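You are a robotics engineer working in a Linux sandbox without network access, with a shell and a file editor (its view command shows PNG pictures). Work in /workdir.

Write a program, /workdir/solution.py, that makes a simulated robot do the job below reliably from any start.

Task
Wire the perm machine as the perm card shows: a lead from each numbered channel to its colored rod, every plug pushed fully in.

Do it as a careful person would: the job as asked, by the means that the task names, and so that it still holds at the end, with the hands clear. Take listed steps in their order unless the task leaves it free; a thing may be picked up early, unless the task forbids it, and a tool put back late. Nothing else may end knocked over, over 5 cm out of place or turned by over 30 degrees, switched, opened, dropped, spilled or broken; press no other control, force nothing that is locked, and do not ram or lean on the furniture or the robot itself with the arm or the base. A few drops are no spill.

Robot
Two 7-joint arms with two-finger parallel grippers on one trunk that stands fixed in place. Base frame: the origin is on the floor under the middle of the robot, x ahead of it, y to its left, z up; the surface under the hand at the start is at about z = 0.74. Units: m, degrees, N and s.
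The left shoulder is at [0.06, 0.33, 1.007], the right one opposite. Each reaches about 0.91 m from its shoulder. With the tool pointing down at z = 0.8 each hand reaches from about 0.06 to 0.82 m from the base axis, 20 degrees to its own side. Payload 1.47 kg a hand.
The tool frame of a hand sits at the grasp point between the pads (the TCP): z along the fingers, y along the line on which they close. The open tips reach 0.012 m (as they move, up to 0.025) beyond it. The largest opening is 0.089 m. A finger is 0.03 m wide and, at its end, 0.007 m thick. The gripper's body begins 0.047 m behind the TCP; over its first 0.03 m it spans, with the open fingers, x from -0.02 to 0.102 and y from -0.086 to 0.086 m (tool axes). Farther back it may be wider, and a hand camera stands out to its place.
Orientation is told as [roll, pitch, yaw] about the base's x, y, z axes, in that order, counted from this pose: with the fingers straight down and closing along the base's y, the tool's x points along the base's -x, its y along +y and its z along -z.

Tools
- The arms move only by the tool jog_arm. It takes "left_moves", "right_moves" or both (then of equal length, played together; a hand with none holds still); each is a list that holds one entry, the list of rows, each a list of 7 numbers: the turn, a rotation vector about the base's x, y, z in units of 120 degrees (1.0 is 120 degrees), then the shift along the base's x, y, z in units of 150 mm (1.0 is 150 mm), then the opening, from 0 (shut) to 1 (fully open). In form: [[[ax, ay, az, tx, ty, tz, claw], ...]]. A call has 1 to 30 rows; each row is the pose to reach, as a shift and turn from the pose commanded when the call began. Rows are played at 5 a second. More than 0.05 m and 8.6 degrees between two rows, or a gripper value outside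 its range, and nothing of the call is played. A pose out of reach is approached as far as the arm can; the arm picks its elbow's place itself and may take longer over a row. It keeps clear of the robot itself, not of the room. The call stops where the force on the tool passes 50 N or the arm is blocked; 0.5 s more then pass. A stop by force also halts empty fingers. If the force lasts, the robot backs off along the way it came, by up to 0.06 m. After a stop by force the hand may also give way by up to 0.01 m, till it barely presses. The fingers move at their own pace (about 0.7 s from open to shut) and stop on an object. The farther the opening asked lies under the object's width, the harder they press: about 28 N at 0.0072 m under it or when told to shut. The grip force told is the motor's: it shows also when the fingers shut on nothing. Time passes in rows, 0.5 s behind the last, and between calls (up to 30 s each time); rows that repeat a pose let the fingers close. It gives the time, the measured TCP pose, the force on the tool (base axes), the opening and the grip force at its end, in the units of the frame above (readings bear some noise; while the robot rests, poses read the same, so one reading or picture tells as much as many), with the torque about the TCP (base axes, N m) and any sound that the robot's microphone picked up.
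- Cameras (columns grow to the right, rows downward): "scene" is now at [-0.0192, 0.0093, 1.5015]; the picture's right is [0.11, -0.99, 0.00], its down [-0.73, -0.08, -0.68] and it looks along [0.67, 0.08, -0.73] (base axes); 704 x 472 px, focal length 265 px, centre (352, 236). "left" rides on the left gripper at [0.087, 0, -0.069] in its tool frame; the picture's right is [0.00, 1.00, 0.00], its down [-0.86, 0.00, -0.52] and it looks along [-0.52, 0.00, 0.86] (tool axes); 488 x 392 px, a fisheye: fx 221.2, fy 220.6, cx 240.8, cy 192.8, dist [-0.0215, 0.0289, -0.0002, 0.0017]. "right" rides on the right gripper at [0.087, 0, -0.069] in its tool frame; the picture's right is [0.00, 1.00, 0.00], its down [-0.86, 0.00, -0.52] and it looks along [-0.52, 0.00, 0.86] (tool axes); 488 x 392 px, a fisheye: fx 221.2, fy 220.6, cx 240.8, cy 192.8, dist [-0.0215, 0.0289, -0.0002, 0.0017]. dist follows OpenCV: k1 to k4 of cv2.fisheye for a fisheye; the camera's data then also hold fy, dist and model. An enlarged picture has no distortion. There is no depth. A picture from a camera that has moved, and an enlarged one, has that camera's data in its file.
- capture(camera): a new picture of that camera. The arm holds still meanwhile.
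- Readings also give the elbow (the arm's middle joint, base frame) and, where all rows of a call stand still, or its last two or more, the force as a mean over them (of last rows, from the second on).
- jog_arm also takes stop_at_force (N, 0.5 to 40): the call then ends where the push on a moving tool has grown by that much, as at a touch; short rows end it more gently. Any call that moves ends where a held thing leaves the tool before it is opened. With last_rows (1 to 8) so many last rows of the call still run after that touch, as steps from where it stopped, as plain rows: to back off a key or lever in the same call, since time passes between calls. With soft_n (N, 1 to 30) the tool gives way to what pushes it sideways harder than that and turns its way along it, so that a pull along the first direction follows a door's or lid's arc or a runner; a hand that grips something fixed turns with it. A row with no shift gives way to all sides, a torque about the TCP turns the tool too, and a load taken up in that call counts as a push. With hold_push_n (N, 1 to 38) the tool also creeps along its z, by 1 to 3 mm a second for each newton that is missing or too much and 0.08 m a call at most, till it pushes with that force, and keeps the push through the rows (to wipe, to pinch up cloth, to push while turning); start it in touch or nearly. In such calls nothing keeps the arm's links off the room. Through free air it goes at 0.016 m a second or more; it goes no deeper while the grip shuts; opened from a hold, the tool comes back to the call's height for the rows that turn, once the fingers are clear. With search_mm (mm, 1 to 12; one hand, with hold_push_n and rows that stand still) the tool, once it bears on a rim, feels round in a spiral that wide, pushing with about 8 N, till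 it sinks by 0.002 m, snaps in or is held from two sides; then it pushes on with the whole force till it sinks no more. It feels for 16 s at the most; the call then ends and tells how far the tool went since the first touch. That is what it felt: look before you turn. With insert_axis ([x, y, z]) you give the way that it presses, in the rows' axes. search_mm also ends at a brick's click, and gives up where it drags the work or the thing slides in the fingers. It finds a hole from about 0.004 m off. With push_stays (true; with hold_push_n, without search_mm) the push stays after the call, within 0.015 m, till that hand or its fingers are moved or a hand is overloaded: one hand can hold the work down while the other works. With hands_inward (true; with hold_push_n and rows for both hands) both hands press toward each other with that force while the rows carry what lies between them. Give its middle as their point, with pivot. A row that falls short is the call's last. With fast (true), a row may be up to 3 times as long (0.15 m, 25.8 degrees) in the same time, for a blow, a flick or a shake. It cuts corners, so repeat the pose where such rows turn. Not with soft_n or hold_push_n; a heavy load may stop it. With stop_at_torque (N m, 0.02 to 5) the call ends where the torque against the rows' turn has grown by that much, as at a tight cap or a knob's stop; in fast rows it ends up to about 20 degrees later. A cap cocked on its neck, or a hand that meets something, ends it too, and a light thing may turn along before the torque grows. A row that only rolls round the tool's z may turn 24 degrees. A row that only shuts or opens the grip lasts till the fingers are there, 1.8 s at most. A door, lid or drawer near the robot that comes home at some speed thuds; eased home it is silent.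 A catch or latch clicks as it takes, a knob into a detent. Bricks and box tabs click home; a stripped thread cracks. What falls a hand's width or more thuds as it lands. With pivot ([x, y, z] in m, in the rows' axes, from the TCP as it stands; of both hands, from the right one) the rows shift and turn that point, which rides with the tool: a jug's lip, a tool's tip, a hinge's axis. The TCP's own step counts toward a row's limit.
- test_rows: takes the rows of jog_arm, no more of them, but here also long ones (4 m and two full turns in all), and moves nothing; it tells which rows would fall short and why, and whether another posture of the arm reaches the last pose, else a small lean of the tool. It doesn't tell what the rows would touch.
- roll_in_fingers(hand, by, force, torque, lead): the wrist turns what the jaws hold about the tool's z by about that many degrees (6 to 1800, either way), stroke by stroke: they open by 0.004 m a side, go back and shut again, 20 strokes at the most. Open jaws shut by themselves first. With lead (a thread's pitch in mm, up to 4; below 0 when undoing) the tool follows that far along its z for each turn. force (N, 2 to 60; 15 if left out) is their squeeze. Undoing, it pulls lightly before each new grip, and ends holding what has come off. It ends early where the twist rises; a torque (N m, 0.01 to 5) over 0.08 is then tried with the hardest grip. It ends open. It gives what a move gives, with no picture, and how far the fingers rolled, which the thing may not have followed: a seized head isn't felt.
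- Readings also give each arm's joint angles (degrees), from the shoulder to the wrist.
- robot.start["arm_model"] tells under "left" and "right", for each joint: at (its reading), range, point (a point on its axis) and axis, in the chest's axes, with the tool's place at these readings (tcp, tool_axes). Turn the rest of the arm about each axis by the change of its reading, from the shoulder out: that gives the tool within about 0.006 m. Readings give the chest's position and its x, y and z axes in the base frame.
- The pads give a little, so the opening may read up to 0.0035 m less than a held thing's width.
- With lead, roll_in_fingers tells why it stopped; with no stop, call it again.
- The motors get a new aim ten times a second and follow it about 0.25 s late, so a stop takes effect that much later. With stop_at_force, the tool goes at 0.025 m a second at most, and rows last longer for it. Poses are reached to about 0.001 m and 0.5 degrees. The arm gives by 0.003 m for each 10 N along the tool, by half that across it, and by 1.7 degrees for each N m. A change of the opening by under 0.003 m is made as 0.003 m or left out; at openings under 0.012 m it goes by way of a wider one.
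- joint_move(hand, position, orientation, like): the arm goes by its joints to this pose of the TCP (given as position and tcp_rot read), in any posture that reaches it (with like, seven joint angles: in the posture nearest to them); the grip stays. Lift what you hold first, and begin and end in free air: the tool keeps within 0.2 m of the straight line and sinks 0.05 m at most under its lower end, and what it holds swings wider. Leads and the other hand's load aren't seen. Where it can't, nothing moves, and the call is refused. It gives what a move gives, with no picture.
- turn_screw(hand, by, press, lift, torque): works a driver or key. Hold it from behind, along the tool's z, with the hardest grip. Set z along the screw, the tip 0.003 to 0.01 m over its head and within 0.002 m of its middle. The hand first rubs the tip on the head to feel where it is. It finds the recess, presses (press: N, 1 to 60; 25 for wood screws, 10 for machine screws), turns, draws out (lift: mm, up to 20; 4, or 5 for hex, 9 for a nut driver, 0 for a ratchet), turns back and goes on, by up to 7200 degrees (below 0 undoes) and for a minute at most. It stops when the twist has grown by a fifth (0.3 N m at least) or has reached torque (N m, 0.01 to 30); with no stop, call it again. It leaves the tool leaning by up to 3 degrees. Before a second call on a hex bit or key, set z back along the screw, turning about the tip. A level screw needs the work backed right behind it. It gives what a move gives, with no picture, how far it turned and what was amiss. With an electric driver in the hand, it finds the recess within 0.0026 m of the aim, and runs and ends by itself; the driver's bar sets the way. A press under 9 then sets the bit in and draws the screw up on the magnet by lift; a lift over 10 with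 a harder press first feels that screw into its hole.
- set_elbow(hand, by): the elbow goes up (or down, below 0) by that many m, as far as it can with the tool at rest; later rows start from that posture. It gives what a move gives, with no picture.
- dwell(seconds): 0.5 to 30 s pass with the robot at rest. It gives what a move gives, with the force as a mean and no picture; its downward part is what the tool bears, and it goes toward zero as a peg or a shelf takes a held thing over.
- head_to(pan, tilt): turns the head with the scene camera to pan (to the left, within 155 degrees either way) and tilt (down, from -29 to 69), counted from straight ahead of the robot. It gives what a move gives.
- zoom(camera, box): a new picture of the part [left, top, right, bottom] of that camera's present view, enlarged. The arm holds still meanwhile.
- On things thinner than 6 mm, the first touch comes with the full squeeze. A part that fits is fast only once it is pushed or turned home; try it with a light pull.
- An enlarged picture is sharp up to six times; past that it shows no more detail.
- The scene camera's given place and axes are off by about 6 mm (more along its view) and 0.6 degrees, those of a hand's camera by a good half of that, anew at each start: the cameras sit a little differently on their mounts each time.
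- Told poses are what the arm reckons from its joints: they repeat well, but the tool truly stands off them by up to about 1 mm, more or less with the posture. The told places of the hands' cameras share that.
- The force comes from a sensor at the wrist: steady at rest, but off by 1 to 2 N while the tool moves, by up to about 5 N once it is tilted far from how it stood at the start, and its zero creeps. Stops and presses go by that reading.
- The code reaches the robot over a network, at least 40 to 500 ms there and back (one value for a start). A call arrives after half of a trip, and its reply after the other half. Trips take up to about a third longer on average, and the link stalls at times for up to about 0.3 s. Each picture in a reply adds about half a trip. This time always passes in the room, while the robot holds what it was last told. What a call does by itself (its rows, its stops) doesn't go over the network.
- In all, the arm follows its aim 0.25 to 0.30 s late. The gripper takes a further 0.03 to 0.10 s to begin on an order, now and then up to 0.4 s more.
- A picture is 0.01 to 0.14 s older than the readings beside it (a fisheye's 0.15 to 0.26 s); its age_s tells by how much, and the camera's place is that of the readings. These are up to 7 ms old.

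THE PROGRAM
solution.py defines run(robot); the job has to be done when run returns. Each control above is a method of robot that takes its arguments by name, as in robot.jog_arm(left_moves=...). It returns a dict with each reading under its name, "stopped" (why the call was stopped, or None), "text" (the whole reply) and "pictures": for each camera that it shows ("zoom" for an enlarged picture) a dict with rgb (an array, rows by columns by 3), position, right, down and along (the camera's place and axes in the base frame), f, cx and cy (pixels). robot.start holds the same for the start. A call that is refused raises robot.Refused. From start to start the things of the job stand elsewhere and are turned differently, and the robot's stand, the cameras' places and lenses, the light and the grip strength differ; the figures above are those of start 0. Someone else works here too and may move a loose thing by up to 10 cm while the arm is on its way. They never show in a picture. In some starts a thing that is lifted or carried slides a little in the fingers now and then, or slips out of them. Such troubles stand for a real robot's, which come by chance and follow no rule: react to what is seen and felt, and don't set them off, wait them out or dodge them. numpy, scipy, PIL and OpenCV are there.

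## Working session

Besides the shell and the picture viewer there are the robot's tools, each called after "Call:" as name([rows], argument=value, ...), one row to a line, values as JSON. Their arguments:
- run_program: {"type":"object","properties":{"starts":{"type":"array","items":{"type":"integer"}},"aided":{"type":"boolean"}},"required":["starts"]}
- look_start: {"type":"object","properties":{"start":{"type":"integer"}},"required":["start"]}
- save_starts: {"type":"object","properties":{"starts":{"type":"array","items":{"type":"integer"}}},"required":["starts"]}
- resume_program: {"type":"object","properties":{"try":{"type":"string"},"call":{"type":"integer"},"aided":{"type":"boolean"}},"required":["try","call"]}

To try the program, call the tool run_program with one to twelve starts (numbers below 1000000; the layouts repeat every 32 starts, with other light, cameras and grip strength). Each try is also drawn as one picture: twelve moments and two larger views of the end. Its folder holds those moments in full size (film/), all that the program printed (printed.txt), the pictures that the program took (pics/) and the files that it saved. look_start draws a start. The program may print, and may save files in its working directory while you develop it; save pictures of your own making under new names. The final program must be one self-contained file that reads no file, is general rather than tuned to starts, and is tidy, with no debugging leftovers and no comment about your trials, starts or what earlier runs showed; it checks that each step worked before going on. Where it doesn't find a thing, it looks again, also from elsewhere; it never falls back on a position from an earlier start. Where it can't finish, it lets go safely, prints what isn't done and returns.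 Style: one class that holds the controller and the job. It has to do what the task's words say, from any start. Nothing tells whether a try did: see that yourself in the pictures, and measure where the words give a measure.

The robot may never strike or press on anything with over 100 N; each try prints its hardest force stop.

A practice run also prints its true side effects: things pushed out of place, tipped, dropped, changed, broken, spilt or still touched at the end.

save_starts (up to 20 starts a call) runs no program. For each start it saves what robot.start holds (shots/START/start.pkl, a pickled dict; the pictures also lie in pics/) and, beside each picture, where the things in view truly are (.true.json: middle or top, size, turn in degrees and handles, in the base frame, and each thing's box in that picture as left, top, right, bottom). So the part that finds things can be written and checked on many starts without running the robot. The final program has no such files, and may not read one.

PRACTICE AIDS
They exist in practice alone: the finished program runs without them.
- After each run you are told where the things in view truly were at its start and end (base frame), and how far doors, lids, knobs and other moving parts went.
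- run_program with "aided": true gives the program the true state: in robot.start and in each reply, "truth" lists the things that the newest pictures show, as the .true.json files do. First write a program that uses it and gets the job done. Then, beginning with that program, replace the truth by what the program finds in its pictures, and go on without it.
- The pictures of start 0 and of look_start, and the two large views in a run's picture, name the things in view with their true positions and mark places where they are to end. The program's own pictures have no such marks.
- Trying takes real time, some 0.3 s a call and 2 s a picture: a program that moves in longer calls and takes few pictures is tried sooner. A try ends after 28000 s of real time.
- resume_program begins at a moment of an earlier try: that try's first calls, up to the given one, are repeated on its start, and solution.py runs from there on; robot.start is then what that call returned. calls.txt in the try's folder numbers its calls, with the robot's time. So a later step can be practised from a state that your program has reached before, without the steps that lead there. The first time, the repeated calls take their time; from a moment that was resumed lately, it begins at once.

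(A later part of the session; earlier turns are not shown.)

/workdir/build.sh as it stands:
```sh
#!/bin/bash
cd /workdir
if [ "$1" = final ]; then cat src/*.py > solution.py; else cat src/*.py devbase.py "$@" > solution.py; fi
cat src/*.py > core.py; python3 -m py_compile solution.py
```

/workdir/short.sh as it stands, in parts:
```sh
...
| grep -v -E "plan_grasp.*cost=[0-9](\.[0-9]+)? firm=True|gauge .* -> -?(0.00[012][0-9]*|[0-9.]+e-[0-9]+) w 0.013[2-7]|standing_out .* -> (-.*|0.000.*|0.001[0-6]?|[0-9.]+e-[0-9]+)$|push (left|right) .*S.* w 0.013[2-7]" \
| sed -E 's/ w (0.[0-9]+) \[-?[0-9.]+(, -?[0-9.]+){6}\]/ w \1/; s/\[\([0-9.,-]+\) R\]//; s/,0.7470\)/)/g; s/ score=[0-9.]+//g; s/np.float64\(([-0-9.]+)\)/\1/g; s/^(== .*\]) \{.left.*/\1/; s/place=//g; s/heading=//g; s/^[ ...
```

```bash
cd /workdir && cut -c1-170 runs/048_start49/log.txt | grep -v -E "touch_down|^END" | head -24
```

```text
== 7 t267.9 survey 14 0.578 [12, 25, 10, 11, 6, 7, 6] {'left': set(), 'right': set()}
7-10 t283.0 look_at [left {place=(0.5719,0.4866,0.7470) score=0.7818 heading=62}] -> [img {place=(0.5727,0.4844,0.7470) score=0.8241 heading=69.79}]
10-10 t283.0 plan_grasp  -> {cost=23.3 firm=False opening=0.021}
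10-13 t292.6 close_on  -> -0.0007506 w 0.0147 [-0.4 -0.9  2.8]
7-15 t296.5 take [left {place=(0.5719,0.4866,0.7470) score=0.7818 heading=62}] -> False w 0.0147
15-22 t317.7 lay_down [left] -> (0.4242,0.4642,0.7470)
7-22 t317.7 relocate [{place=(0.5719,0.4866,0.7470) score=0.7818 heading=62}] -> None
== 31 t325.4 survey 14 0.578 [11, 6, 10, 12, 6, 7, 7] {'left': set(), 'right': set()}
31-34 t340.2 look_at [right {place=(0.4558,-0.1242,0.7470) score=0.7855 heading=-89.15}] -> [img {place=(0.4579,-0.1237,0.7470) score=0.8779 heading=-90.78}]
34-34 t340.2 plan_grasp  -> {cost=8 firm=True opening=0.021}
34-37 t349.6 close_on  -> -0.0003 w 0.0136 [-0.1  0.3  0.3]
31-38 t351.8 take [right {place=(0.4558,-0.1242,0.7470) score=0.7855 heading=-89.15}] -> True w 0.0136
38-40 t352.9 gauge [right] -> 0.0014 w 0.0136
40-43 t356.6 look_at [left {place=(0.4928,0.4930,0.7470) score=0.8114 heading=87.55}] -> [img {place=(0.4944,0.4931,0.7470) score=0.8514 heading=91.57}]
43-43 t356.6 plan_grasp  -> {cost=0 firm=True opening=0.021}
43-46 t365.2 close_on  -> -0.0001 w 0.0136 [0.3 0.1 0.5]
40-47 t367.3 take [left {place=(0.4928,0.4930,0.7470) score=0.8114 heading=87.55}] -> True w 0.0136
47-49 t368.4 gauge [left] -> 0.0008 w 0.0136
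   force 56 ['tug', 'wire'] {'left': [0.2, -3.1, -0.1], 'right': [-0.3, 3.4, 0.0]}
49-57 t377.9 tug [[left right]] -> True
59-61 t397.2 gauge [right] -> 0.0018 w 0.0136
62-64 t401.1 gauge [left] -> 0.0004 w 0.0136
   ** 73 ['heard: snap']
   push left -2.0/0 0.1/-0 1.5/3 2.3/7 3.3/7 4.1/12 5.1/18 8.7/16S 9.7/20 9.7/25 off [0.3 0. ] w 0.0133 [6.7, 18.1, 5.8, 124.5, -2.9, 37.4, -165.6]
```

```bash
cd /workdir && ./build.sh && cp -r src src_ctx7b
```

```text
(no output)
```

Call:
run_program(starts=[49,81,97,75,77,36,38,64], aided=false)

```text
start 49: the program ran to its end; ended at 1030 s after 676 calls; force stops 0; side effects: none; picture: runs/049_start49/film.png
truly, at the start (base frame, m): perm lead middle [0.257, 0.223, 0.742]; perm lead plug middle [0.249, 0.534, 0.747], turned 23.0 degrees; perm lead plug middle [0.265, -0.087, 0.747], turned 21.0 degrees; perm lead middle [0.306, 0.14, 0.742]; perm lead plug middle [0.287, 0.45, 0.747], turned 164.0 degrees; perm lead plug middle [0.326, -0.17, 0.747], turned 22.0 degrees; perm lead middle [0.465, 0.028, 0.742]; perm lead plug middle [0.509, 0.334, 0.747], turned 153.0 degrees; perm lead plug middle [0.416, -0.278, 0.747], turned 8.0 degrees; perm lead middle [0.396, 0.242, 0.742]; perm lead plug middle [0.398, 0.552, 0.747], turned 160.0 degrees; perm lead plug middle [0.394, -0.069, 0.747], turned 94.0 degrees; perm lead middle [0.543, 0.213, 0.742]; perm lead plug middle [0.572, 0.523, 0.747], turned 88.0 degrees; perm lead plug middle [0.513, -0.096, 0.747], turned 155.0 degrees; perm lead middle [0.477, 0.185, 0.744]
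truly, at the end (base frame, m): perm lead middle [0.429, 0.206, 0.759]; perm lead plug middle [0.546, 0.425, 0.78], turned -54.0 degrees; perm lead plug middle [0.546, -0.015, 0.78], turned 102.0 degrees; perm lead middle [0.43, 0.045, 0.76]; perm lead plug middle [0.546, 0.265, 0.78], turned 79.0 degrees; perm lead plug middle [0.546, -0.175, 0.78], turned 95.0 degrees; perm lead middle [0.42, 0.112, 0.753]; perm lead plug middle [0.546, 0.305, 0.78], turned 89.0 degrees; perm lead plug middle [0.546, 0.025, 0.78], turned 107.0 degrees; perm lead middle [0.405, 0.224, 0.754]; perm lead plug middle [0.546, 0.385, 0.78], turned 58.0 degrees; perm lead plug middle [0.546, 0.065, 0.78], turned 102.0 degrees; perm lead middle [0.397, 0.09, 0.753]; perm lead plug middle [0.546, 0.225, 0.779], turned 81.0 degrees; perm lead plug middle [0.545, -0.055, 0.78], turned 104.0 degrees; perm lead middle [0.427, 0.055, 0.755]

start 81: the program ran to its end; ended at 1089 s after 706 calls; force stops 0; side effects: none; picture: runs/049_start81/film.png
truly, at the start (base frame, m): perm lead middle [0.257, 0.223, 0.742]; perm lead plug middle [0.249, 0.534, 0.747], turned 23.0 degrees; perm lead plug middle [0.265, -0.087, 0.747], turned 21.0 degrees; perm lead middle [0.306, 0.14, 0.742]; perm lead plug middle [0.287, 0.45, 0.747], turned 164.0 degrees; perm lead plug middle [0.326, -0.17, 0.747], turned 22.0 degrees; perm lead middle [0.465, 0.028, 0.742]; perm lead plug middle [0.509, 0.334, 0.747], turned 153.0 degrees; perm lead plug middle [0.416, -0.278, 0.747], turned 8.0 degrees; perm lead middle [0.396, 0.242, 0.742]; perm lead plug middle [0.398, 0.552, 0.747], turned 160.0 degrees; perm lead plug middle [0.394, -0.069, 0.747], turned 94.0 degrees; perm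 lead middle [0.543, 0.213, 0.742]; perm lead plug middle [0.572, 0.523, 0.747], turned 88.0 degrees; perm lead plug middle [0.513, -0.096, 0.747], turned 155.0 degrees; perm lead middle [0.477, 0.185, 0.744]
truly, at the end (base frame, m): perm lead middle [0.43, 0.206, 0.76]; perm lead plug middle [0.546, 0.425, 0.78], turned -27.0 degrees; perm lead plug middle [0.546, -0.015, 0.78], turned 86.0 degrees; perm lead middle [0.432, 0.06, 0.755]; perm lead plug middle [0.546, 0.265, 0.78], turned 62.0 degrees; perm lead plug middle [0.546, -0.175, 0.78], turned 85.0 degrees; perm lead middle [0.441, 0.078, 0.757]; perm lead plug middle [0.546, 0.185, 0.78], turned 106.0 degrees; perm lead plug middle [0.546, -0.135, 0.78], turned 100.0 degrees; perm lead middle [0.437, 0.121, 0.754]; perm lead plug middle [0.546, 0.345, 0.78], turned 54.0 degrees; perm lead plug middle [0.546, -0.095, 0.78], turned -156.0 degrees; perm lead middle [0.398, 0.093, 0.755]; perm lead plug middle [0.546, 0.225, 0.78], turned 72.0 degrees; perm lead plug middle [0.546, -0.055, 0.78], turned 95.0 degrees; perm lead middle [0.416, 0.135, 0.754]

start 97: the program ran to its end; ended at 1115 s after 742 calls; force stops 0; side effects: none; picture: runs/049_start97/film.png
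truly, at the start (base frame, m): perm lead middle [0.333, 0.107, 0.742]; perm lead plug middle [0.354, 0.411, 0.747], turned 149.0 degrees; perm lead plug middle [0.315, -0.198, 0.747], turned 9.0 degrees; perm lead middle [0.355, 0.198, 0.743]; perm lead plug middle [0.393, 0.505, 0.747], turned 155.0 degrees; perm lead plug middle [0.308, -0.107, 0.747], turned 10.0 degrees; perm lead middle [0.415, 0.08, 0.742]; perm lead plug middle [0.425, 0.391, 0.747], turned 160.0 degrees; perm lead plug middle [0.406, -0.23, 0.747], turned 17.0 degrees; perm lead middle [0.559, 0.207, 0.742]; perm lead plug middle [0.55, 0.517, 0.747], turned 162.0 degrees; perm lead plug middle [0.582, -0.103, 0.747], turned 168.0 degrees; perm lead middle [0.459, 0.085, 0.743]; perm lead plug middle [0.478, 0.393, 0.747], turned -101.0 degrees; perm lead plug middle [0.46, -0.225, 0.747], turned 160.0 degrees; perm lead middle [0.483, 0.179, 0.743]
truly, at the end (base frame, m): perm lead middle [0.479, 0.205, 0.759]; perm lead plug middle [0.596, 0.425, 0.78], turned -40.0 degrees; perm lead plug middle [0.596, -0.015, 0.78], turned 106.0 degrees; perm lead middle [0.481, 0.046, 0.759]; perm lead plug middle [0.596, 0.265, 0.779], turned 23.0 degrees; perm lead plug middle [0.596, -0.175, 0.78], turned 94.0 degrees; perm lead middle [0.455, 0.23, 0.754]; perm lead plug middle [0.596, 0.385, 0.78], turned 33.0 degrees; perm lead plug middle [0.596, 0.065, 0.78], turned 132.0 degrees; perm lead middle [0.449, 0.085, 0.751]; perm lead plug middle [0.596, 0.225, 0.779], turned -13.0 degrees; perm lead plug middle [0.596, -0.055, 0.78], turned 98.0 degrees; perm lead middle [0.461, 0.015, 0.754]; perm lead plug middle [0.596, 0.185, 0.78], turned 23.0 degrees; perm lead plug middle [0.596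, -0.135, 0.78], turned -153.0 degrees; perm lead middle [0.496, 0.141, 0.759]

start 75: the program ran to its end; ended at 1480 s after 887 calls; force stops 0; side effects: none; picture: runs/049_start75/film.png
truly, at the start (base frame, m): perm lead middle [0.392, -0.136, 0.744]; perm lead plug middle [0.344, 0.165, 0.747], turned 28.0 degrees; perm lead plug middle [0.44, -0.435, 0.747], turned 154.0 degrees; perm lead middle [0.346, 0.053, 0.742]; perm lead plug middle [0.317, 0.363, 0.747], turned 166.0 degrees; perm lead plug middle [0.377, -0.256, 0.747], turned 24.0 degrees; perm lead middle [0.404, -0.031, 0.743]; perm lead plug middle [0.418, 0.278, 0.747], turned 163.0 degrees; perm lead plug middle [0.397, -0.34, 0.747], turned 22.0 degrees; perm lead middle [0.553, 0.071, 0.742]; perm lead plug middle [0.524, 0.381, 0.747], turned 164.0 degrees; perm lead plug middle [0.586, -0.238, 0.747], turned 103.0 degrees; perm lead middle [0.518, -0.132, 0.743]; perm lead plug middle [0.48, 0.175, 0.747], turned 165.0 degrees; perm lead plug middle [0.556, -0.435, 0.747], turned 12.0 degrees; perm lead middle [0.553, 0.009, 0.744]
truly, at the end (base frame, m): perm lead middle [0.477, 0.039, 0.757]; perm lead plug middle [0.596, 0.235, 0.78], turned 8.0 degrees; perm lead plug middle [0.596, -0.085, 0.78], turned -101.0 degrees; perm lead middle [0.477, 0.057, 0.759]; perm lead plug middle [0.596, 0.275, 0.78], turned 86.0 degrees; perm lead plug middle [0.596, -0.165, 0.78], turned 84.0 degrees; perm lead middle [0.482, -0.093, 0.761]; perm lead plug middle [0.596, 0.115, 0.78], turned -63.0 degrees; perm lead plug middle [0.596, -0.325, 0.78], turned -118.0 degrees; perm lead middle [0.475, -0.001, 0.752]; perm lead plug middle [0.596, 0.155, 0.78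], turned 44.0 degrees; perm lead plug middle [0.596, -0.125, 0.78], turned 113.0 degrees; perm lead middle [0.463, -0.066, 0.754]; perm lead plug middle [0.596, 0.075, 0.78], turned 13.0 degrees; perm lead plug middle [0.595, -0.206, 0.78], turned -176.0 degrees; perm lead middle [0.481, -0.037, 0.757]

start 77: the program ran to its end; ended at 1197 s after 713 calls; force stops 0; side effects: none; picture: runs/049_start77/film.png
truly, at the start (base frame, m): perm lead middle [0.304, 0.134, 0.742]; perm lead plug middle [0.318, 0.445, 0.747], turned 19.0 degrees; perm lead plug middle [0.29, -0.176, 0.747], turned 17.0 degrees; perm lead middle [0.371, 0.124, 0.742]; perm lead plug middle [0.415, 0.432, 0.747], turned 153.0 degrees; perm lead plug middle [0.328, -0.184, 0.747], turned 10.0 degrees; perm lead middle [0.399, 0.036, 0.742]; perm lead plug middle [0.421, 0.346, 0.747], turned 158.0 degrees; perm lead plug middle [0.379, -0.274, 0.747], turned 15.0 degrees; perm lead middle [0.446, 0.187, 0.742]; perm lead plug middle [0.434, 0.497, 0.747], turned 163.0 degrees; perm lead plug middle [0.458, -0.124, 0.747], turned 95.0 degrees; perm lead middle [0.586, -0.033, 0.743]; perm lead plug middle [0.573, 0.276, 0.747], turned 165.0 degrees; perm lead plug middle [0.598, -0.342, 0.747], turned 162.0 degrees; perm lead middle [0.557, 0.132, 0.743]
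truly, at the end (base frame, m): perm lead middle [0.479, 0.157, 0.76]; perm lead plug middle [0.596, 0.375, 0.779], turned -15.0 degrees; perm lead plug middle [0.596, -0.065, 0.78], turned -160.0 degrees; perm lead middle [0.48, -0.003, 0.759]; perm lead plug middle [0.595, 0.215, 0.779], turned 10.0 degrees; perm lead plug middle [0.596, -0.225, 0.78], turned 97.0 degrees; perm lead middle [0.456, 0.178, 0.754]; perm lead plug middle [0.596, 0.335, 0.779], turned -29.0 degrees; perm lead plug middle [0.596, 0.015, 0.78], turned 167.0 degrees; perm lead middle [0.455, -0.022, 0.754]; perm lead plug middle [0.595, 0.135, 0.779], turned 13.0 degrees; perm lead plug middle [0.596, -0.185, 0.78], turned 123.0 degrees; perm lead middle [0.452, 0.052, 0.755]; perm lead plug middle [0.596, 0.175, 0.78], turned -15.0 degrees; perm lead plug middle [0.596, -0.105, 0.78], turned -177.0 degrees; perm lead middle [0.479, 0.074, 0.756]

start 36: the program ran to its end; ended at 1259 s after 759 calls; force stops 0; side effects: none; picture: runs/049_start36/film.png
truly, at the start (base frame, m): perm lead middle [0.39, 0.119, 0.742]; perm lead plug middle [0.406, 0.427, 0.747], turned 159.0 degrees; perm lead plug middle [0.356, -0.186, 0.747], turned 161.0 degrees; perm lead middle [0.44, 0.102, 0.742]; perm lead plug middle [0.44, 0.413, 0.747], turned 161.0 degrees; perm lead plug middle [0.44, -0.209, 0.747], turned 18.0 degrees; perm lead middle [0.352, 0.203, 0.743]; perm lead plug middle [0.38, 0.51, 0.747], turned 151.0 degrees; perm lead plug middle [0.391, -0.102, 0.747], turned -83.0 degrees; perm lead middle [0.618, 0.147, 0.742]; perm lead plug middle [0.599, 0.458, 0.747], turned 164.0 degrees; perm lead plug middle [0.638, -0.163, 0.747], turned 106.0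 degrees; perm lead middle [0.639, 0.068, 0.742]; perm lead plug middle [0.624, 0.378, 0.747], turned 41.0 degrees; perm lead plug middle [0.652, -0.243, 0.747], turned 163.0 degrees; perm lead middle [0.533, 0.14, 0.742]
truly, at the end (base frame, m): perm lead middle [0.537, -0.011, 0.76]; perm lead plug middle [0.646, 0.214, 0.78], turned 16.0 degrees; perm lead plug middle [0.646, -0.225, 0.78], turned 126.0 degrees; perm lead middle [0.505, 0.174, 0.754]; perm lead plug middle [0.646, 0.335, 0.78], turned -63.0 degrees; perm lead plug middle [0.646, 0.015, 0.78], turned 122.0 degrees; perm lead middle [0.534, 0.16, 0.759]; perm lead plug middle [0.646, 0.375, 0.78], turned -37.0 degrees; perm lead plug middle [0.646, -0.065, 0.78], turned 90.0 degrees; perm lead middle [0.532, 0.071, 0.755]; perm lead plug middle [0.646, 0.295, 0.78], turned 52.0 degrees; perm lead plug middle [0.646, -0.145, 0.78], turned 125.0 degrees; perm lead middle [0.501, 0.045, 0.751]; perm lead plug middle [0.646, 0.175, 0.78], turned 28.0 degrees; perm lead plug middle [0.646, -0.105, 0.78], turned 98.0 degrees; perm lead middle [0.533, 0.059, 0.755]

start 38: the program ran to its end; ended at 1135 s after 734 calls; force stops 0; side effects: none; picture: runs/049_start38/film.png
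truly, at the start (base frame, m): perm lead middle [0.496, -0.092, 0.744]; perm lead plug middle [0.538, 0.21, 0.747], turned 154.0 degrees; perm lead plug middle [0.484, -0.399, 0.747], turned 12.0 degrees; perm lead middle [0.459, 0.046, 0.742]; perm lead plug middle [0.436, 0.355, 0.747], turned 165.0 degrees; perm lead plug middle [0.462, -0.264, 0.747], turned 11.0 degrees; perm lead middle [0.544, -0.018, 0.742]; perm lead plug middle [0.504, 0.276, 0.747], turned 135.0 degrees; perm lead plug middle [0.527, -0.308, 0.747], turned -14.0 degrees; perm lead middle [0.647, 0.191, 0.743]; perm lead plug middle [0.583, 0.493, 0.747], turned 173.0 degrees; perm lead plug middle [0.668, -0.115, 0.747], turned 8.0 degrees; perm lead middle [0.694, -0.073, 0.742]; perm lead plug middle [0.681, 0.236, 0.747], turned -116.0 degrees; perm lead plug middle [0.693, -0.383, 0.747], turned 164.0 degrees; perm lead middle [0.684, 0.103, 0.744]
truly, at the end (base frame, m): perm lead middle [0.553, 0.124, 0.754]; perm lead plug middle [0.696, 0.285, 0.78], turned -10.0 degrees; perm lead plug middle [0.696, -0.035, 0.78], turned 156.0 degrees; perm lead middle [0.579, 0.104, 0.761]; perm lead plug middle [0.695, 0.325, 0.781], turned 162.0 degrees; perm lead plug middle [0.696, -0.115, 0.78], turned 29.0 degrees; perm lead middle [0.577, -0.054, 0.76]; perm lead plug middle [0.696, 0.165, 0.78], turned 69.0 degrees; perm lead plug middle [0.696, -0.275, 0.78], turned 94.0 degrees; perm lead middle [0.551, -0.019, 0.752]; perm lead plug middle [0.696, 0.125, 0.78], turned -41.0 degrees; perm lead plug middle [0.696, -0.155, 0.78], turned 122.0 degrees; perm lead middle [0.551, 0.052, 0.752]; perm lead plug middle [0.696, 0.205, 0.78], turned 20.0 degrees; perm lead plug middle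 [0.696, -0.075, 0.78], turned 165.0 degrees; perm lead middle [0.579, 0.025, 0.757]

start 64: the program ran to its end; ended at 1141 s after 737 calls; force stops 0; side effects: none; picture: runs/049_start64/film.png
truly, at the start (base frame, m): perm lead middle [0.515, 0.023, 0.744]; perm lead plug middle [0.49, 0.314, 0.747], turned -9.0 degrees; perm lead plug middle [0.583, -0.268, 0.747], turned 158.0 degrees; perm lead middle [0.464, 0.204, 0.742]; perm lead plug middle [0.445, 0.514, 0.747], turned 164.0 degrees; perm lead plug middle [0.486, -0.106, 0.747], turned 22.0 degrees; perm lead middle [0.524, 0.066, 0.742]; perm lead plug middle [0.509, 0.374, 0.747], turned 168.0 degrees; perm lead plug middle [0.54, -0.241, 0.747], turned 30.0 degrees; perm lead middle [0.51, 0.163, 0.744]; perm lead plug middle [0.483, 0.472, 0.747], turned 165.0 degrees; perm lead plug middle [0.542, -0.145, 0.747], turned 174.0 degrees; perm lead middle [0.689, 0.227, 0.743]; perm lead plug middle [0.683, 0.538, 0.747], turned 25.0 degrees; perm lead plug middle [0.677, -0.08, 0.747], turned -113.0 degrees; perm lead middle [0.592, 0.206, 0.742]
truly, at the end (base frame, m): perm lead middle [0.569, 0.015, 0.756]; perm lead plug middle [0.696, 0.185, 0.78], turned 52.0 degrees; perm lead plug middle [0.696, -0.135, 0.78], turned 160.0 degrees; perm lead middle [0.581, 0.193, 0.763]; perm lead plug middle [0.696, 0.425, 0.78], turned 48.0 degrees; perm lead plug middle [0.696, -0.015, 0.78], turned -106.0 degrees; perm lead middle [0.578, 0.046, 0.762]; perm lead plug middle [0.696, 0.265, 0.78], turned 75.0 degrees; perm lead plug middle [0.696, -0.175, 0.78], turned 109.0 degrees; perm lead middle [0.557, 0.217, 0.755]; perm lead plug middle [0.696, 0.385, 0.78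], turned 5.0 degrees; perm lead plug middle [0.696, 0.065, 0.78], turned -91.0 degrees; perm lead middle [0.575, 0.138, 0.754]; perm lead plug middle [0.696, 0.305, 0.78], turned 80.0 degrees; perm lead plug middle [0.696, 0.025, 0.78], turned -92.0 degrees; perm lead middle [0.58, 0.117, 0.757]
```

```bash
cd /workdir; for r in runs/049_*; do echo $r $(grep -c '^== ' $r/log.txt) surveys, $(grep -c take_leaning $r/log.txt) leaning, $(grep -E "PRINT (All|Not)|Traceback" $r/log.txt); grep "PRINT Setback" $r/log.txt | sort | uniq -c; done; grep -h -B2 -A1 take_leaning runs/049_*/log.txt | grep -E "gauge|leaning" | sed -E 's/^[0-9]+-([0-9]+) t[0-9.]+/\1/' | paste - - - | cut -c1-140; ./build.sh final; python -m pyflakes solution.py 2>&1 | head; grep -n -i -E "\b(trial|start [0-9]|run [0-9]|debug|earlier)" solution.py | head; grep -n "open(\|import " solution.py | grep -v is_open
```

```text
runs/049_start36 13 surveys, 0 leaning, PRINT All leads are wired as the card shows.
runs/049_start38 11 surveys, 0 leaning, PRINT All leads are wired as the card shows.
runs/049_start49 9 surveys, 0 leaning, PRINT All leads are wired as the card shows.
runs/049_start64 12 surveys, 0 leaning, PRINT All leads are wired as the card shows.
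runs/049_start75 15 surveys, 1 leaning, PRINT All leads are wired as the card shows.
      2 PRINT Setback: a plug lay awkwardly and had to be laid down afresh
      1 PRINT Setback: the fingers did not close on a plug
runs/049_start77 9 surveys, 1 leaning, PRINT All leads are wired as the card shows.
runs/049_start81 10 surveys, 0 leaning, PRINT All leads are wired as the card shows.
runs/049_start97 11 surveys, 1 leaning, PRINT All leads are wired as the card shows.
      2 PRINT Setback: a plug lay awkwardly and had to be laid down afresh
      1 PRINT Setback: the fingers did not close on a plug
465 gauge [left] -> -0.0034 w 0.0137	470 take_leaning [left 6.984] -> None	472 gauge [left] -> -0.0008 w 0.0132
268 gauge [right] -> -0.0018 w 0.0136	273 take_leaning [right 4.444] -> None	275 gauge [right] -> 0.001 w 0.0136
400 gauge [left] -> -0.0042 w 0.0137	405 take_leaning [left 8.254] -> None	407 gauge [left] -> -0.001 w 0.0137
python3.13: No module named pyflakes
549:        trials = [np.append(shift, [0, 0, 0]) for shift in product(np.arange(-0.009, 0.0091, 0.001), repeat=3)]
550:        pixels = np.array([at(points, mount) for mount in trials]) - 0.5
6:from contextlib import suppress
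7:from functools import cache, partial
8:from itertools import product
9:from types import SimpleNamespace as Record
11:import cv2
12:import numpy as np
13:from scipy import ndimage
14:from scipy.optimize import least_squares, linear_sum_assignment
15:from scipy.spatial.transform import Rotation
```

Call:
run_program(starts=[22,23,24,25,26,27,28,29,30,31], aided=false)

```text
start 22: the program ran to its end; ended at 1567 s after 843 calls; force stops 0; side effects: none; picture: runs/050_start22/film.png
truly, at the start (base frame, m): perm lead middle [0.317, 0.03, 0.742]; perm lead plug middle [0.339, 0.34, 0.747], turned 18.0 degrees; perm lead plug middle [0.295, -0.28, 0.747], turned 15.0 degrees; perm lead middle [0.386, -0.005, 0.742]; perm lead plug middle [0.386, 0.306, 0.747], turned 161.0 degrees; perm lead plug middle [0.387, -0.315, 0.747], turned 18.0 degrees; perm lead middle [0.534, -0.171, 0.742]; perm lead plug middle [0.572, 0.137, 0.747], turned 160.0 degrees; perm lead plug middle [0.496, -0.48, 0.747], turned 12.0 degrees; perm lead middle [0.501, 0.083, 0.743]; perm lead plug middle [0.468, 0.39, 0.747], turned 163.0 degrees; perm lead plug middle [0.467, -0.217, 0.747], turned -148.0 degrees; perm lead middle [0.606, 0.079, 0.742]; perm lead plug middle [0.616, 0.39, 0.747], turned 157.0 degrees; perm lead plug middle [0.599, -0.232, 0.747], turned 158.0 degrees; perm lead middle [0.504, 0.014, 0.743]
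truly, at the end (base frame, m): perm lead middle [0.476, 0.058, 0.762]; perm lead plug middle [0.596, 0.275, 0.78], turned 16.0 degrees; perm lead plug middle [0.596, -0.165, 0.78], turned 86.0 degrees; perm lead middle [0.476, -0.11, 0.76]; perm lead plug middle [0.596, 0.115, 0.78], turned 67.0 degrees; perm lead plug middle [0.596, -0.325, 0.78], turned 93.0 degrees; perm lead middle [0.464, -0.055, 0.754]; perm lead plug middle [0.596, 0.075, 0.78], turned 28.0 degrees; perm lead plug middle [0.596, -0.205, 0.78], turned 106.0 degrees; perm lead middle [0.471, 0.059, 0.754]; perm lead plug middle [0.596, 0.235, 0.78], turned 60.0 degrees; perm lead plug middle [0.596, -0.085, 0.78], turned -90.0 degrees; perm lead middle [0.462, -0.106, 0.76]; perm lead plug middle [0.596, 0.035, 0.78], turned -90.0 degrees; perm lead plug middle [0.596, -0.285, 0.78], turned -90.0 degrees; perm lead middle [0.479, -0.028, 0.761]
Setback: a plug lay awkwardly and had to be laid down afresh
Setback: a plug lay awkwardly and had to be laid down afresh
Setback: a plug lay awkwardly and had to be laid down afresh
All leads are wired as the card shows.

start 23: the program ran to its end; ended at 951 s after 659 calls; force stops 0; side effects: none; picture: runs/050_start23/film.png
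truly, at the start (base frame, m): perm lead middle [0.358, 0.171, 0.742]; perm lead plug middle [0.35, 0.482, 0.747], turned 23.0 degrees; perm lead plug middle [0.366, -0.14, 0.747], turned 21.0 degrees; perm lead middle [0.435, 0.176, 0.742]; perm lead plug middle [0.433, 0.487, 0.747], turned 161.0 degrees; perm lead plug middle [0.438, -0.134, 0.747], turned 18.0 degrees; perm lead middle [0.467, 0.112, 0.743]; perm lead plug middle [0.463, 0.422, 0.747], turned 18.0 degrees; perm lead plug middle [0.47, -0.199, 0.747], turned 19.0 degrees; perm lead middle [0.448, 0.233, 0.743]; perm lead plug middle [0.507, 0.537, 0.747], turned 153.0 degrees; perm lead plug middle [0.387, -0.071, 0.747], turned 152.0 degrees; perm lead middle [0.513, 0.118, 0.742]; perm lead plug middle [0.521, 0.429, 0.747], turned 43.0 degrees; perm lead plug middle [0.503, -0.192, 0.747], turned 158.0 degrees; perm lead middle [0.617, 0.219, 0.742]
truly, at the end (base frame, m): perm lead middle [0.526, 0.203, 0.76]; perm lead plug middle [0.646, 0.425, 0.78], turned 71.0 degrees; perm lead plug middle [0.646, -0.015, 0.78], turned 87.0 degrees; perm lead middle [0.531, 0.042, 0.76]; perm lead plug middle [0.646, 0.265, 0.78], turned 78.0 degrees; perm lead plug middle [0.646, -0.175, 0.78], turned 129.0 degrees; perm lead middle [0.517, 0.184, 0.758]; perm lead plug middle [0.646, 0.385, 0.78], turned 88.0 degrees; perm lead plug middle [0.646, 0.065, 0.78], turned 113.0 degrees; perm lead middle [0.522, 0.064, 0.757]; perm lead plug middle [0.646, 0.185, 0.78], turned -66.0 degrees; perm lead plug middle [0.646, -0.135, 0.78], turned 109.0 degrees; perm lead middle [0.53, 0.121, 0.757]; perm lead plug middle [0.646, 0.345, 0.78], turned -67.0 degrees; perm lead plug middle [0.646, -0.095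, 0.78], turned 109.0 degrees; perm lead middle [0.519, 0.108, 0.752]
All leads are wired as the card shows.

start 24: the program ran to its end; ended at 929 s after 656 calls; force stops 0; side effects: none; picture: runs/050_start24/film.png
truly, at the start (base frame, m): perm lead middle [0.274, -0.002, 0.742]; perm lead plug middle [0.267, 0.306, 0.747], turned 161.0 degrees; perm lead plug middle [0.296, -0.311, 0.747], turned 20.0 degrees; perm lead middle [0.289, 0.107, 0.743]; perm lead plug middle [0.342, 0.413, 0.747], turned 157.0 degrees; perm lead plug middle [0.261, -0.2, 0.747], turned 23.0 degrees; perm lead middle [0.365, 0.006, 0.742]; perm lead plug middle [0.365, 0.313, 0.747], turned 159.0 degrees; perm lead plug middle [0.359, -0.301, 0.747], turned 24.0 degrees; perm lead middle [0.346, 0.079, 0.744]; perm lead plug middle [0.285, 0.381, 0.747], turned 30.0 degrees; perm lead plug middle [0.401, -0.226, 0.747], turned 33.0 degrees; perm lead middle [0.483, -0.037, 0.743]; perm lead plug middle [0.525, 0.269, 0.747], turned 161.0 degrees; perm lead plug middle [0.427, -0.341, 0.747], turned 8.0 degrees; perm lead middle [0.437, 0.146, 0.743]
truly, at the end (base frame, m): perm lead middle [0.428, 0.105, 0.762]; perm lead plug middle [0.546, 0.325, 0.78], turned -100.0 degrees; perm lead plug middle [0.546, -0.115, 0.78], turned 82.0 degrees; perm lead middle [0.43, -0.055, 0.761]; perm lead plug middle [0.546, 0.165, 0.78], turned -56.0 degrees; perm lead plug middle [0.546, -0.275, 0.78], turned 128.0 degrees; perm lead middle [0.409, 0.1, 0.755]; perm lead plug middle [0.546, 0.285, 0.78], turned 61.0 degrees; perm lead plug middle [0.546, -0.035, 0.78], turned 135.0 degrees; perm lead middle [0.406, -0.07, 0.754]; perm lead plug middle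 [0.546, 0.085, 0.78], turned -84.0 degrees; perm lead plug middle [0.546, -0.235, 0.78], turned 136.0 degrees; perm lead middle [0.406, 0.075, 0.754]; perm lead plug middle [0.546, 0.205, 0.78], turned -69.0 degrees; perm lead plug middle [0.546, -0.075, 0.78], turned 87.0 degrees; perm lead middle [0.423, 0.033, 0.755]
All leads are wired as the card shows.

start 25: the program ran to its end; ended at 1025 s after 655 calls; force stops 0; side effects: none; picture: runs/050_start25/film.png
truly, at the start (base frame, m): perm lead middle [0.247, 0.055, 0.742]; perm lead plug middle [0.241, 0.366, 0.747], turned 23.0 degrees; perm lead plug middle [0.253, -0.256, 0.747], turned 20.0 degrees; perm lead middle [0.393, 0.1, 0.742]; perm lead plug middle [0.444, 0.404, 0.747], turned 151.0 degrees; perm lead plug middle [0.341, -0.202, 0.747], turned 20.0 degrees; perm lead middle [0.323, -0.026, 0.742]; perm lead plug middle [0.314, 0.284, 0.747], turned 163.0 degrees; perm lead plug middle [0.333, -0.337, 0.747], turned 21.0 degrees; perm lead middle [0.372, 0.092, 0.743]; perm lead plug middle [0.339, 0.401, 0.747], turned 167.0 degrees; perm lead plug middle [0.404, -0.216, 0.747], turned 20.0 degrees; perm lead middle [0.426, -0.1, 0.742]; perm lead plug middle [0.417, 0.211, 0.747], turned 42.0 degrees; perm lead plug middle [0.434, -0.41, 0.747], turned 162.0 degrees; perm lead middle [0.481, 0.024, 0.743]
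truly, at the end (base frame, m): perm lead middle [0.426, 0.054, 0.758]; perm lead plug middle [0.546, 0.275, 0.78], turned -89.0 degrees; perm lead plug middle [0.546, -0.165, 0.78], turned -94.0 degrees; perm lead middle [0.412, 0.052, 0.754]; perm lead plug middle [0.546, 0.235, 0.78], turned -27.0 degrees; perm lead plug middle [0.546, -0.085, 0.78], turned 120.0 degrees; perm lead middle [0.435, -0.108, 0.76]; perm lead plug middle [0.546, 0.115, 0.78], turned 79.0 degrees; perm lead plug middle [0.546, -0.325, 0.78], turned -92.0 degrees; perm lead middle [0.433, -0.026, 0.753]; perm lead plug middle [0.546, 0.195, 0.78], turned 52.0 degrees; perm lead plug middle [0.546, -0.245, 0.78], turned 143.0 degrees; perm lead middle [0.415, -0.107, 0.754]; perm lead plug middle [0.546, 0.035, 0.78], turned 70.0 degrees; perm lead plug middle [0.546, -0.285, 0.78], turned 152.0 degrees; perm lead middle [0.416, -0.044, 0.756]
All leads are wired as the card shows.

start 26: the program ran to its end; ended at 1214 s after 778 calls; force stops 0; side effects: none; picture: runs/050_start26/film.png
truly, at the start (base frame, m): perm lead middle [0.428, 0.198, 0.743]; perm lead plug middle [0.46, 0.507, 0.747], turned 14.0 degrees; perm lead plug middle [0.395, -0.111, 0.747], turned 15.0 degrees; perm lead middle [0.498, 0.28, 0.743]; perm lead plug middle [0.512, 0.591, 0.747], turned 157.0 degrees; perm lead plug middle [0.479, -0.03, 0.747], turned -108.0 degrees; perm lead middle [0.467, 0.194, 0.742]; perm lead plug middle [0.413, 0.497, 0.747], turned 170.0 degrees; perm lead plug middle [0.509, -0.111, 0.747], turned 19.0 degrees; perm lead middle [0.534, 0.179, 0.742]; perm lead plug middle [0.522, 0.49, 0.747], turned 163.0 degrees; perm lead plug middle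 [0.546, -0.131, 0.747], turned 105.0 degrees; perm lead middle [0.669, 0.197, 0.742]; perm lead plug middle [0.67, 0.508, 0.747], turned 49.0 degrees; perm lead plug middle [0.667, -0.114, 0.747], turned 153.0 degrees; perm lead middle [0.601, 0.132, 0.742]
truly, at the end (base frame, m): perm lead middle [0.578, 0.207, 0.759]; perm lead plug middle [0.696, 0.425, 0.78], turned -68.0 degrees; perm lead plug middle [0.696, -0.015, 0.78], turned -131.0 degrees; perm lead middle [0.58, 0.047, 0.761]; perm lead plug middle [0.696, 0.265, 0.78], turned -88.0 degrees; perm lead plug middle [0.696, -0.175, 0.78], turned -121.0 degrees; perm lead middle [0.564, 0.059, 0.76]; perm lead plug middle [0.696, 0.185, 0.78], turned 82.0 degrees; perm lead plug middle [0.696, -0.135, 0.78], turned 164.0 degrees; perm lead middle [0.568, 0.193, 0.759]; perm lead plug middle [0.696, 0.385, 0.78], turned -6.0 degrees; perm lead plug middle [0.696, 0.065, 0.78], turned -90.0 degrees; perm lead middle [0.555, 0.075, 0.754]; perm lead plug middle [0.696, 0.225, 0.78], turned 53.0 degrees; perm lead plug middle [0.696, -0.055, 0.78], turned 147.0 degrees; perm lead middle [0.577, 0.128, 0.758]
All leads are wired as the card shows.

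start 27: the program ran to its end; ended at 1354 s after 832 calls; force stops 0; side effects: none; picture: runs/050_start27/film.png
truly, at the start (base frame, m): perm lead middle [0.321, 0.202, 0.742]; perm lead plug middle [0.311, 0.512, 0.747], turned 24.0 degrees; perm lead plug middle [0.332, -0.109, 0.747], turned 21.0 degrees; perm lead middle [0.375, 0.228, 0.742]; perm lead plug middle [0.374, 0.539, 0.747], turned 161.0 degrees; perm lead plug middle [0.377, -0.083, 0.747], turned 18.0 degrees; perm lead middle [0.435, 0.217, 0.742]; perm lead plug middle [0.459, 0.527, 0.747], turned 157.0 degrees; perm lead plug middle [0.412, -0.093, 0.747], turned 14.0 degrees; perm lead middle [0.572, 0.257, 0.742]; perm lead plug middle [0.537, 0.564, 0.747], turned 144.0 degrees; perm lead plug middle [0.58, -0.052, 0.747], turned 145.0 degrees; perm lead middle [0.461, 0.121, 0.742]; perm lead plug middle [0.463, 0.432, 0.747], turned 45.0 degrees; perm lead plug middle [0.457, -0.19, 0.747], turned 160.0 degrees; perm lead middle [0.521, 0.18, 0.742]
truly, at the end (base frame, m): perm lead middle [0.478, 0.205, 0.76]; perm lead plug middle [0.596, 0.425, 0.78], turned 35.0 degrees; perm lead plug middle [0.596, -0.015, 0.78], turned 116.0 degrees; perm lead middle [0.48, 0.047, 0.759]; perm lead plug middle [0.596, 0.265, 0.78], turned -85.0 degrees; perm lead plug middle [0.596, -0.175, 0.78], turned 94.0 degrees; perm lead middle [0.455, 0.03, 0.754]; perm lead plug middle [0.596, 0.185, 0.78], turned -44.0 degrees; perm lead plug middle [0.596, -0.135, 0.78], turned 108.0 degrees; perm lead middle [0.449, 0.172, 0.753]; perm lead plug middle [0.596, 0.305, 0.78], turned 18.0 degrees; perm lead plug middle [0.596, 0.025, 0.78], turned 138.0 degrees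; perm lead middle [0.461, 0.228, 0.753]; perm lead plug middle [0.596, 0.385, 0.779], turned 19.0 degrees; perm lead plug middle [0.596, 0.065, 0.78], turned 129.0 degrees; perm lead middle [0.479, 0.125, 0.758]
All leads are wired as the card shows.

start 28: the program ran to its end; ended at 1162 s after 751 calls; force stops 0; side effects: none; picture: runs/050_start28/film.png
truly, at the start (base frame, m): perm lead middle [0.349, 0.156, 0.743]; perm lead plug middle [0.341, 0.465, 0.747], turned 20.0 degrees; perm lead plug middle [0.361, -0.154, 0.747], turned 22.0 degrees; perm lead middle [0.339, 0.184, 0.742]; perm lead plug middle [0.373, 0.484, 0.747], turned 178.0 degrees; perm lead plug middle [0.31, -0.117, 0.747], turned 27.0 degrees; perm lead middle [0.392, 0.028, 0.742]; perm lead plug middle [0.421, 0.337, 0.747], turned 156.0 degrees; perm lead plug middle [0.364, -0.282, 0.747], turned 14.0 degrees; perm lead middle [0.434, 0.094, 0.742]; perm lead plug middle [0.436, 0.405, 0.747], turned 160.0 degrees; perm lead plug middle [0.433, -0.217, 0.747], turned 103.0 degrees; perm lead middle [0.578, -0.05, 0.742]; perm lead plug middle [0.561, 0.261, 0.747], turned 48.0 degrees; perm lead plug middle [0.594, -0.36, 0.747], turned 163.0 degrees; perm lead middle [0.502, 0.185, 0.743]
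truly, at the end (base frame, m): perm lead middle [0.48, 0.152, 0.761]; perm lead plug middle [0.596, 0.375, 0.78], turned -89.0 degrees; perm lead plug middle [0.596, -0.065, 0.78], turned -99.0 degrees; perm lead middle [0.485, 0.004, 0.76]; perm lead plug middle [0.596, 0.215, 0.78], turned 45.0 degrees; perm lead plug middle [0.596, -0.225, 0.78], turned 138.0 degrees; perm lead middle [0.455, -0.022, 0.754]; perm lead plug middle [0.596, 0.135, 0.78], turned 58.0 degrees; perm lead plug middle [0.596, -0.185, 0.78], turned 153.0 degrees; perm lead middle [0.453, 0.174, 0.755]; perm lead plug middle [0.596, 0.335, 0.78], turned 81.0 degrees; perm lead plug middle [0.596, 0.015, 0.78], turned -163.0 degrees; perm lead middle [0.448, 0.031, 0.752]; perm lead plug middle [0.596, 0.175, 0.78], turned 87.0 degrees; perm lead plug middle [0.596, -0.105, 0.78], turned -131.0 degrees; perm lead middle [0.48, 0.074, 0.757]
All leads are wired as the card shows.

start 29: the program ran to its end; ended at 1768 s after 956 calls; force stops 0; side effects: none; picture: runs/050_start29/film.png
truly, at the start (base frame, m): perm lead middle [0.289, 0.155, 0.743]; perm lead plug middle [0.341, 0.452, 0.747], turned 134.0 degrees; perm lead plug middle [0.281, -0.153, 0.747], turned 14.0 degrees; perm lead middle [0.398, 0.38, 0.742]; perm lead plug middle [0.458, 0.685, 0.747], turned 149.0 degrees; perm lead plug middle [0.338, 0.076, 0.747], turned 7.0 degrees; perm lead middle [0.269, 0.301, 0.743]; perm lead plug middle [0.303, 0.606, 0.747], turned 148.0 degrees; perm lead plug middle [0.25, -0.008, 0.747], turned 7.0 degrees; perm lead middle [0.533, 0.376, 0.744]; perm lead plug middle [0.539, 0.685, 0.747], turned 23.0 degrees; perm lead plug middle [0.499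, 0.069, 0.747], turned -118.0 degrees; perm lead middle [0.498, 0.275, 0.742]; perm lead plug middle [0.511, 0.581, 0.747], turned 160.0 degrees; perm lead plug middle [0.527, -0.029, 0.747], turned 170.0 degrees; perm lead middle [0.538, 0.208, 0.745]
truly, at the end (base frame, m): perm lead middle [0.435, 0.149, 0.76]; perm lead plug middle [0.546, 0.365, 0.78], turned 65.0 degrees; perm lead plug middle [0.546, -0.075, 0.78], turned 105.0 degrees; perm lead middle [0.404, 0.327, 0.755]; perm lead plug middle [0.546, 0.485, 0.78], turned 19.0 degrees; perm lead plug middle [0.546, 0.165, 0.78], turned 124.0 degrees; perm lead middle [0.432, 0.304, 0.763]; perm lead plug middle [0.546, 0.525, 0.78], turned 80.0 degrees; perm lead plug middle [0.546, 0.085, 0.78], turned 95.0 degrees; perm lead middle [0.433, 0.219, 0.753]; perm lead plug middle [0.546, 0.445, 0.78], turned 77.0 degrees; perm lead plug middle [0.546, 0.005, 0.78], turned -169.0 degrees; perm lead middle [0.412, 0.208, 0.754]; perm lead plug middle [0.546, 0.325, 0.78], turned 47.0 degrees; perm lead plug middle [0.546, 0.045, 0.78], turned 147.0 degrees; perm lead middle [0.433, 0.214, 0.758]
Setback: a plug was not where the head had seen it
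Setback: the left hand did not get where it was sent
Setback: a plug lay awkwardly and had to be laid down afresh
Setback: the fingers did not close on a plug
All leads are wired as the card shows.

start 30: the program ran to its end; ended at 1248 s after 719 calls; force stops 0; side effects: none; picture: runs/050_start30/film.png
truly, at the start (base frame, m): perm lead middle [0.286, 0.019, 0.742]; perm lead plug middle [0.302, 0.329, 0.747], turned 19.0 degrees; perm lead plug middle [0.27, -0.291, 0.747], turned 16.0 degrees; perm lead middle [0.333, 0.062, 0.742]; perm lead plug middle [0.337, 0.372, 0.747], turned 160.0 degrees; perm lead plug middle [0.329, -0.249, 0.747], turned 17.0 degrees; perm lead middle [0.434, -0.089, 0.743]; perm lead plug middle [0.368, 0.209, 0.747], turned -130.0 degrees; perm lead plug middle [0.465, -0.396, 0.747], turned 25.0 degrees; perm lead middle [0.387, 0.067, 0.742]; perm lead plug middle [0.382, 0.373, 0.747], turned 163.0 degrees; perm lead plug middle [0.391, -0.24, 0.747], turned 27.0 degrees; perm lead middle [0.533, -0.083, 0.742]; perm lead plug middle [0.536, 0.226, 0.747], turned 21.0 degrees; perm lead plug middle [0.525, -0.392, 0.747], turned 158.0 degrees; perm lead middle [0.487, -0.01, 0.743]
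truly, at the end (base frame, m): perm lead middle [0.428, 0.106, 0.761]; perm lead plug middle [0.546, 0.325, 0.78], turned 31.0 degrees; perm lead plug middle [0.546, -0.115, 0.78], turned -89.0 degrees; perm lead middle [0.431, -0.053, 0.763]; perm lead plug middle [0.546, 0.165, 0.78], turned 77.0 degrees; perm lead plug middle [0.546, -0.275, 0.78], turned 108.0 degrees; perm lead middle [0.418, 0.018, 0.755]; perm lead plug middle [0.546, 0.205, 0.78], turned 39.0 degrees; perm lead plug middle [0.546, -0.075, 0.78], turned 109.0 degrees; perm lead middle [0.404, 0.123, 0.754]; perm lead plug middle [0.546, 0.285, 0.78], turned 54.0 degrees; perm lead plug middle [0.546, -0.035, 0.78], turned 107.0 degrees; perm lead middle [0.396, -0.013, 0.755]; perm lead plug middle [0.546, 0.125, 0.78], turned -38.0 degrees; perm lead plug middle [0.545, -0.155, 0.779], turned -179.0 degrees; perm lead middle [0.424, -0.04, 0.757]
All leads are wired as the card shows.

start 31: the program ran to its end; ended at 1005 s after 688 calls; force stops 0; side effects: none; picture: runs/050_start31/film.png
truly, at the start (base frame, m): perm lead middle [0.338, 0.061, 0.742]; perm lead plug middle [0.314, 0.37, 0.747], turned 26.0 degrees; perm lead plug middle [0.362, -0.249, 0.747], turned 24.0 degrees; perm lead middle [0.377, 0.27, 0.742]; perm lead plug middle [0.367, 0.581, 0.747], turned 162.0 degrees; perm lead plug middle [0.386, -0.04, 0.747], turned 20.0 degrees; perm lead middle [0.422, 0.037, 0.742]; perm lead plug middle [0.412, 0.348, 0.747], turned 163.0 degrees; perm lead plug middle [0.432, -0.273, 0.747], turned 21.0 degrees; perm lead middle [0.433, 0.211, 0.742]; perm lead plug middle [0.413, 0.521, 0.747], turned 164.0 degrees; perm lead plug middle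 [0.454, -0.099, 0.747], turned 97.0 degrees; perm lead middle [0.519, 0.023, 0.742]; perm lead plug middle [0.541, 0.324, 0.747], turned 171.0 degrees; perm lead plug middle [0.483, -0.28, 0.747], turned 154.0 degrees; perm lead middle [0.572, 0.212, 0.742]
truly, at the end (base frame, m): perm lead middle [0.479, 0.206, 0.76]; perm lead plug middle [0.596, 0.425, 0.78], turned 70.0 degrees; perm lead plug middle [0.596, -0.015, 0.78], turned 120.0 degrees; perm lead middle [0.48, 0.046, 0.761]; perm lead plug middle [0.596, 0.265, 0.78], turned 54.0 degrees; perm lead plug middle [0.596, -0.175, 0.78], turned 148.0 degrees; perm lead middle [0.455, 0.227, 0.755]; perm lead plug middle [0.596, 0.385, 0.78], turned 57.0 degrees; perm lead plug middle [0.596, 0.065, 0.78], turned 131.0 degrees; perm lead middle [0.453, 0.026, 0.754]; perm lead plug middle [0.596, 0.185, 0.78], turned 72.0 degrees; perm lead plug middle [0.596, -0.135, 0.78], turned -152.0 degrees; perm lead middle [0.453, 0.109, 0.752]; perm lead plug middle [0.596, 0.225, 0.78], turned 33.0 degrees; perm lead plug middle [0.595, -0.055, 0.779], turned 132.0 degrees; perm lead middle [0.465, 0.147, 0.75]
Setback: a plug lay awkwardly and had to be laid down afresh
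All leads are wired as the card shows.
```

```bash
cd /workdir && ls runs | tail -12 && ls runs/050_start22 && ls runs/050_start22/film && ls runs/050_start22/pics | tail -8 && cat mont.py && python -c "import py_compile; py_compile.compile('solution.py', doraise=True)" && wc -l solution.py && grep -n "^class \|^def " solution.py && grep -n "open(\|truth\|pickle\|imwrite\|imread" solution.py
```

```text
049_start81
049_start97
050_start22
050_start23
050_start24
050_start25
050_start26
050_start27
050_start28
050_start29
050_start30
050_start31
calls.txt
film
film.png
pics
printed.txt
solution.py
00_0s.png
01_47s.png
02_123s.png
03_200s.png
04_309s.png
05_483s.png
06_689s.png
07_827s.png
08_934s.png
09_1075s.png
10_1328s.png
11_1567s.png
886_zoom.json
886_zoom.png
889_zoom.json
889_zoom.png
892_zoom.json
892_zoom.png
895_zoom.json
895_zoom.png
import sys, cv2, numpy as np
def mont(files,out,cols=3,scale=1.0,label=True):
    ims=[cv2.imread(f) if isinstance(f,str) else f for f in files]
    if scale!=1: ims=[cv2.resize(i,None,fx=scale,fy=scale,interpolation=cv2.INTER_AREA if scale<1 else cv2.INTER_CUBIC) for i in ims]
    h=max(i.shape[0] for i in ims); w=max(i.shape[1] for i in ims)
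    rows=(len(ims)+cols-1)//cols
    a=np.zeros((rows*h,cols*w,3),np.uint8)
    for k,i in enumerate(ims):
        a[k//cols*h:k//cols*h+i.shape[0],k%cols*w:k%cols*w+i.shape[1]]=i
        if label and isinstance(files[k],str): cv2.putText(a,files[k].split('/')[-1],(k%cols*w+3,k//cols*h+14),0,0.45,(0,255,255),1)
    cv2.imwrite(out,a)
if __name__=='__main__':
    mont(sys.argv[4:],sys.argv[1],int(sys.argv[2]),float(sys.argv[3]))
1521 solution.py
56:class PermWiring:
1520:def run(robot):
167:    def is_open(self, hand, pose, opening, gap):
884:        hovers = [pose for pose in hovers if self.is_open(hand, pose, 0.03, 0.015)]
948:                     if self.is_open(hand, plan.pose, plan.opening, 0.003)), None)
959:            if self.is_open(hand, pose, 0.038, 0.003):
1038:        if self.is_open(hand, pose, held.plan.opening, 0.003):
1102:            if all(self.is_open(hand, (place - self.way(headings[k]) * run, axes), 0.03, 0.012) for run in (0, RUN_UP)):
```

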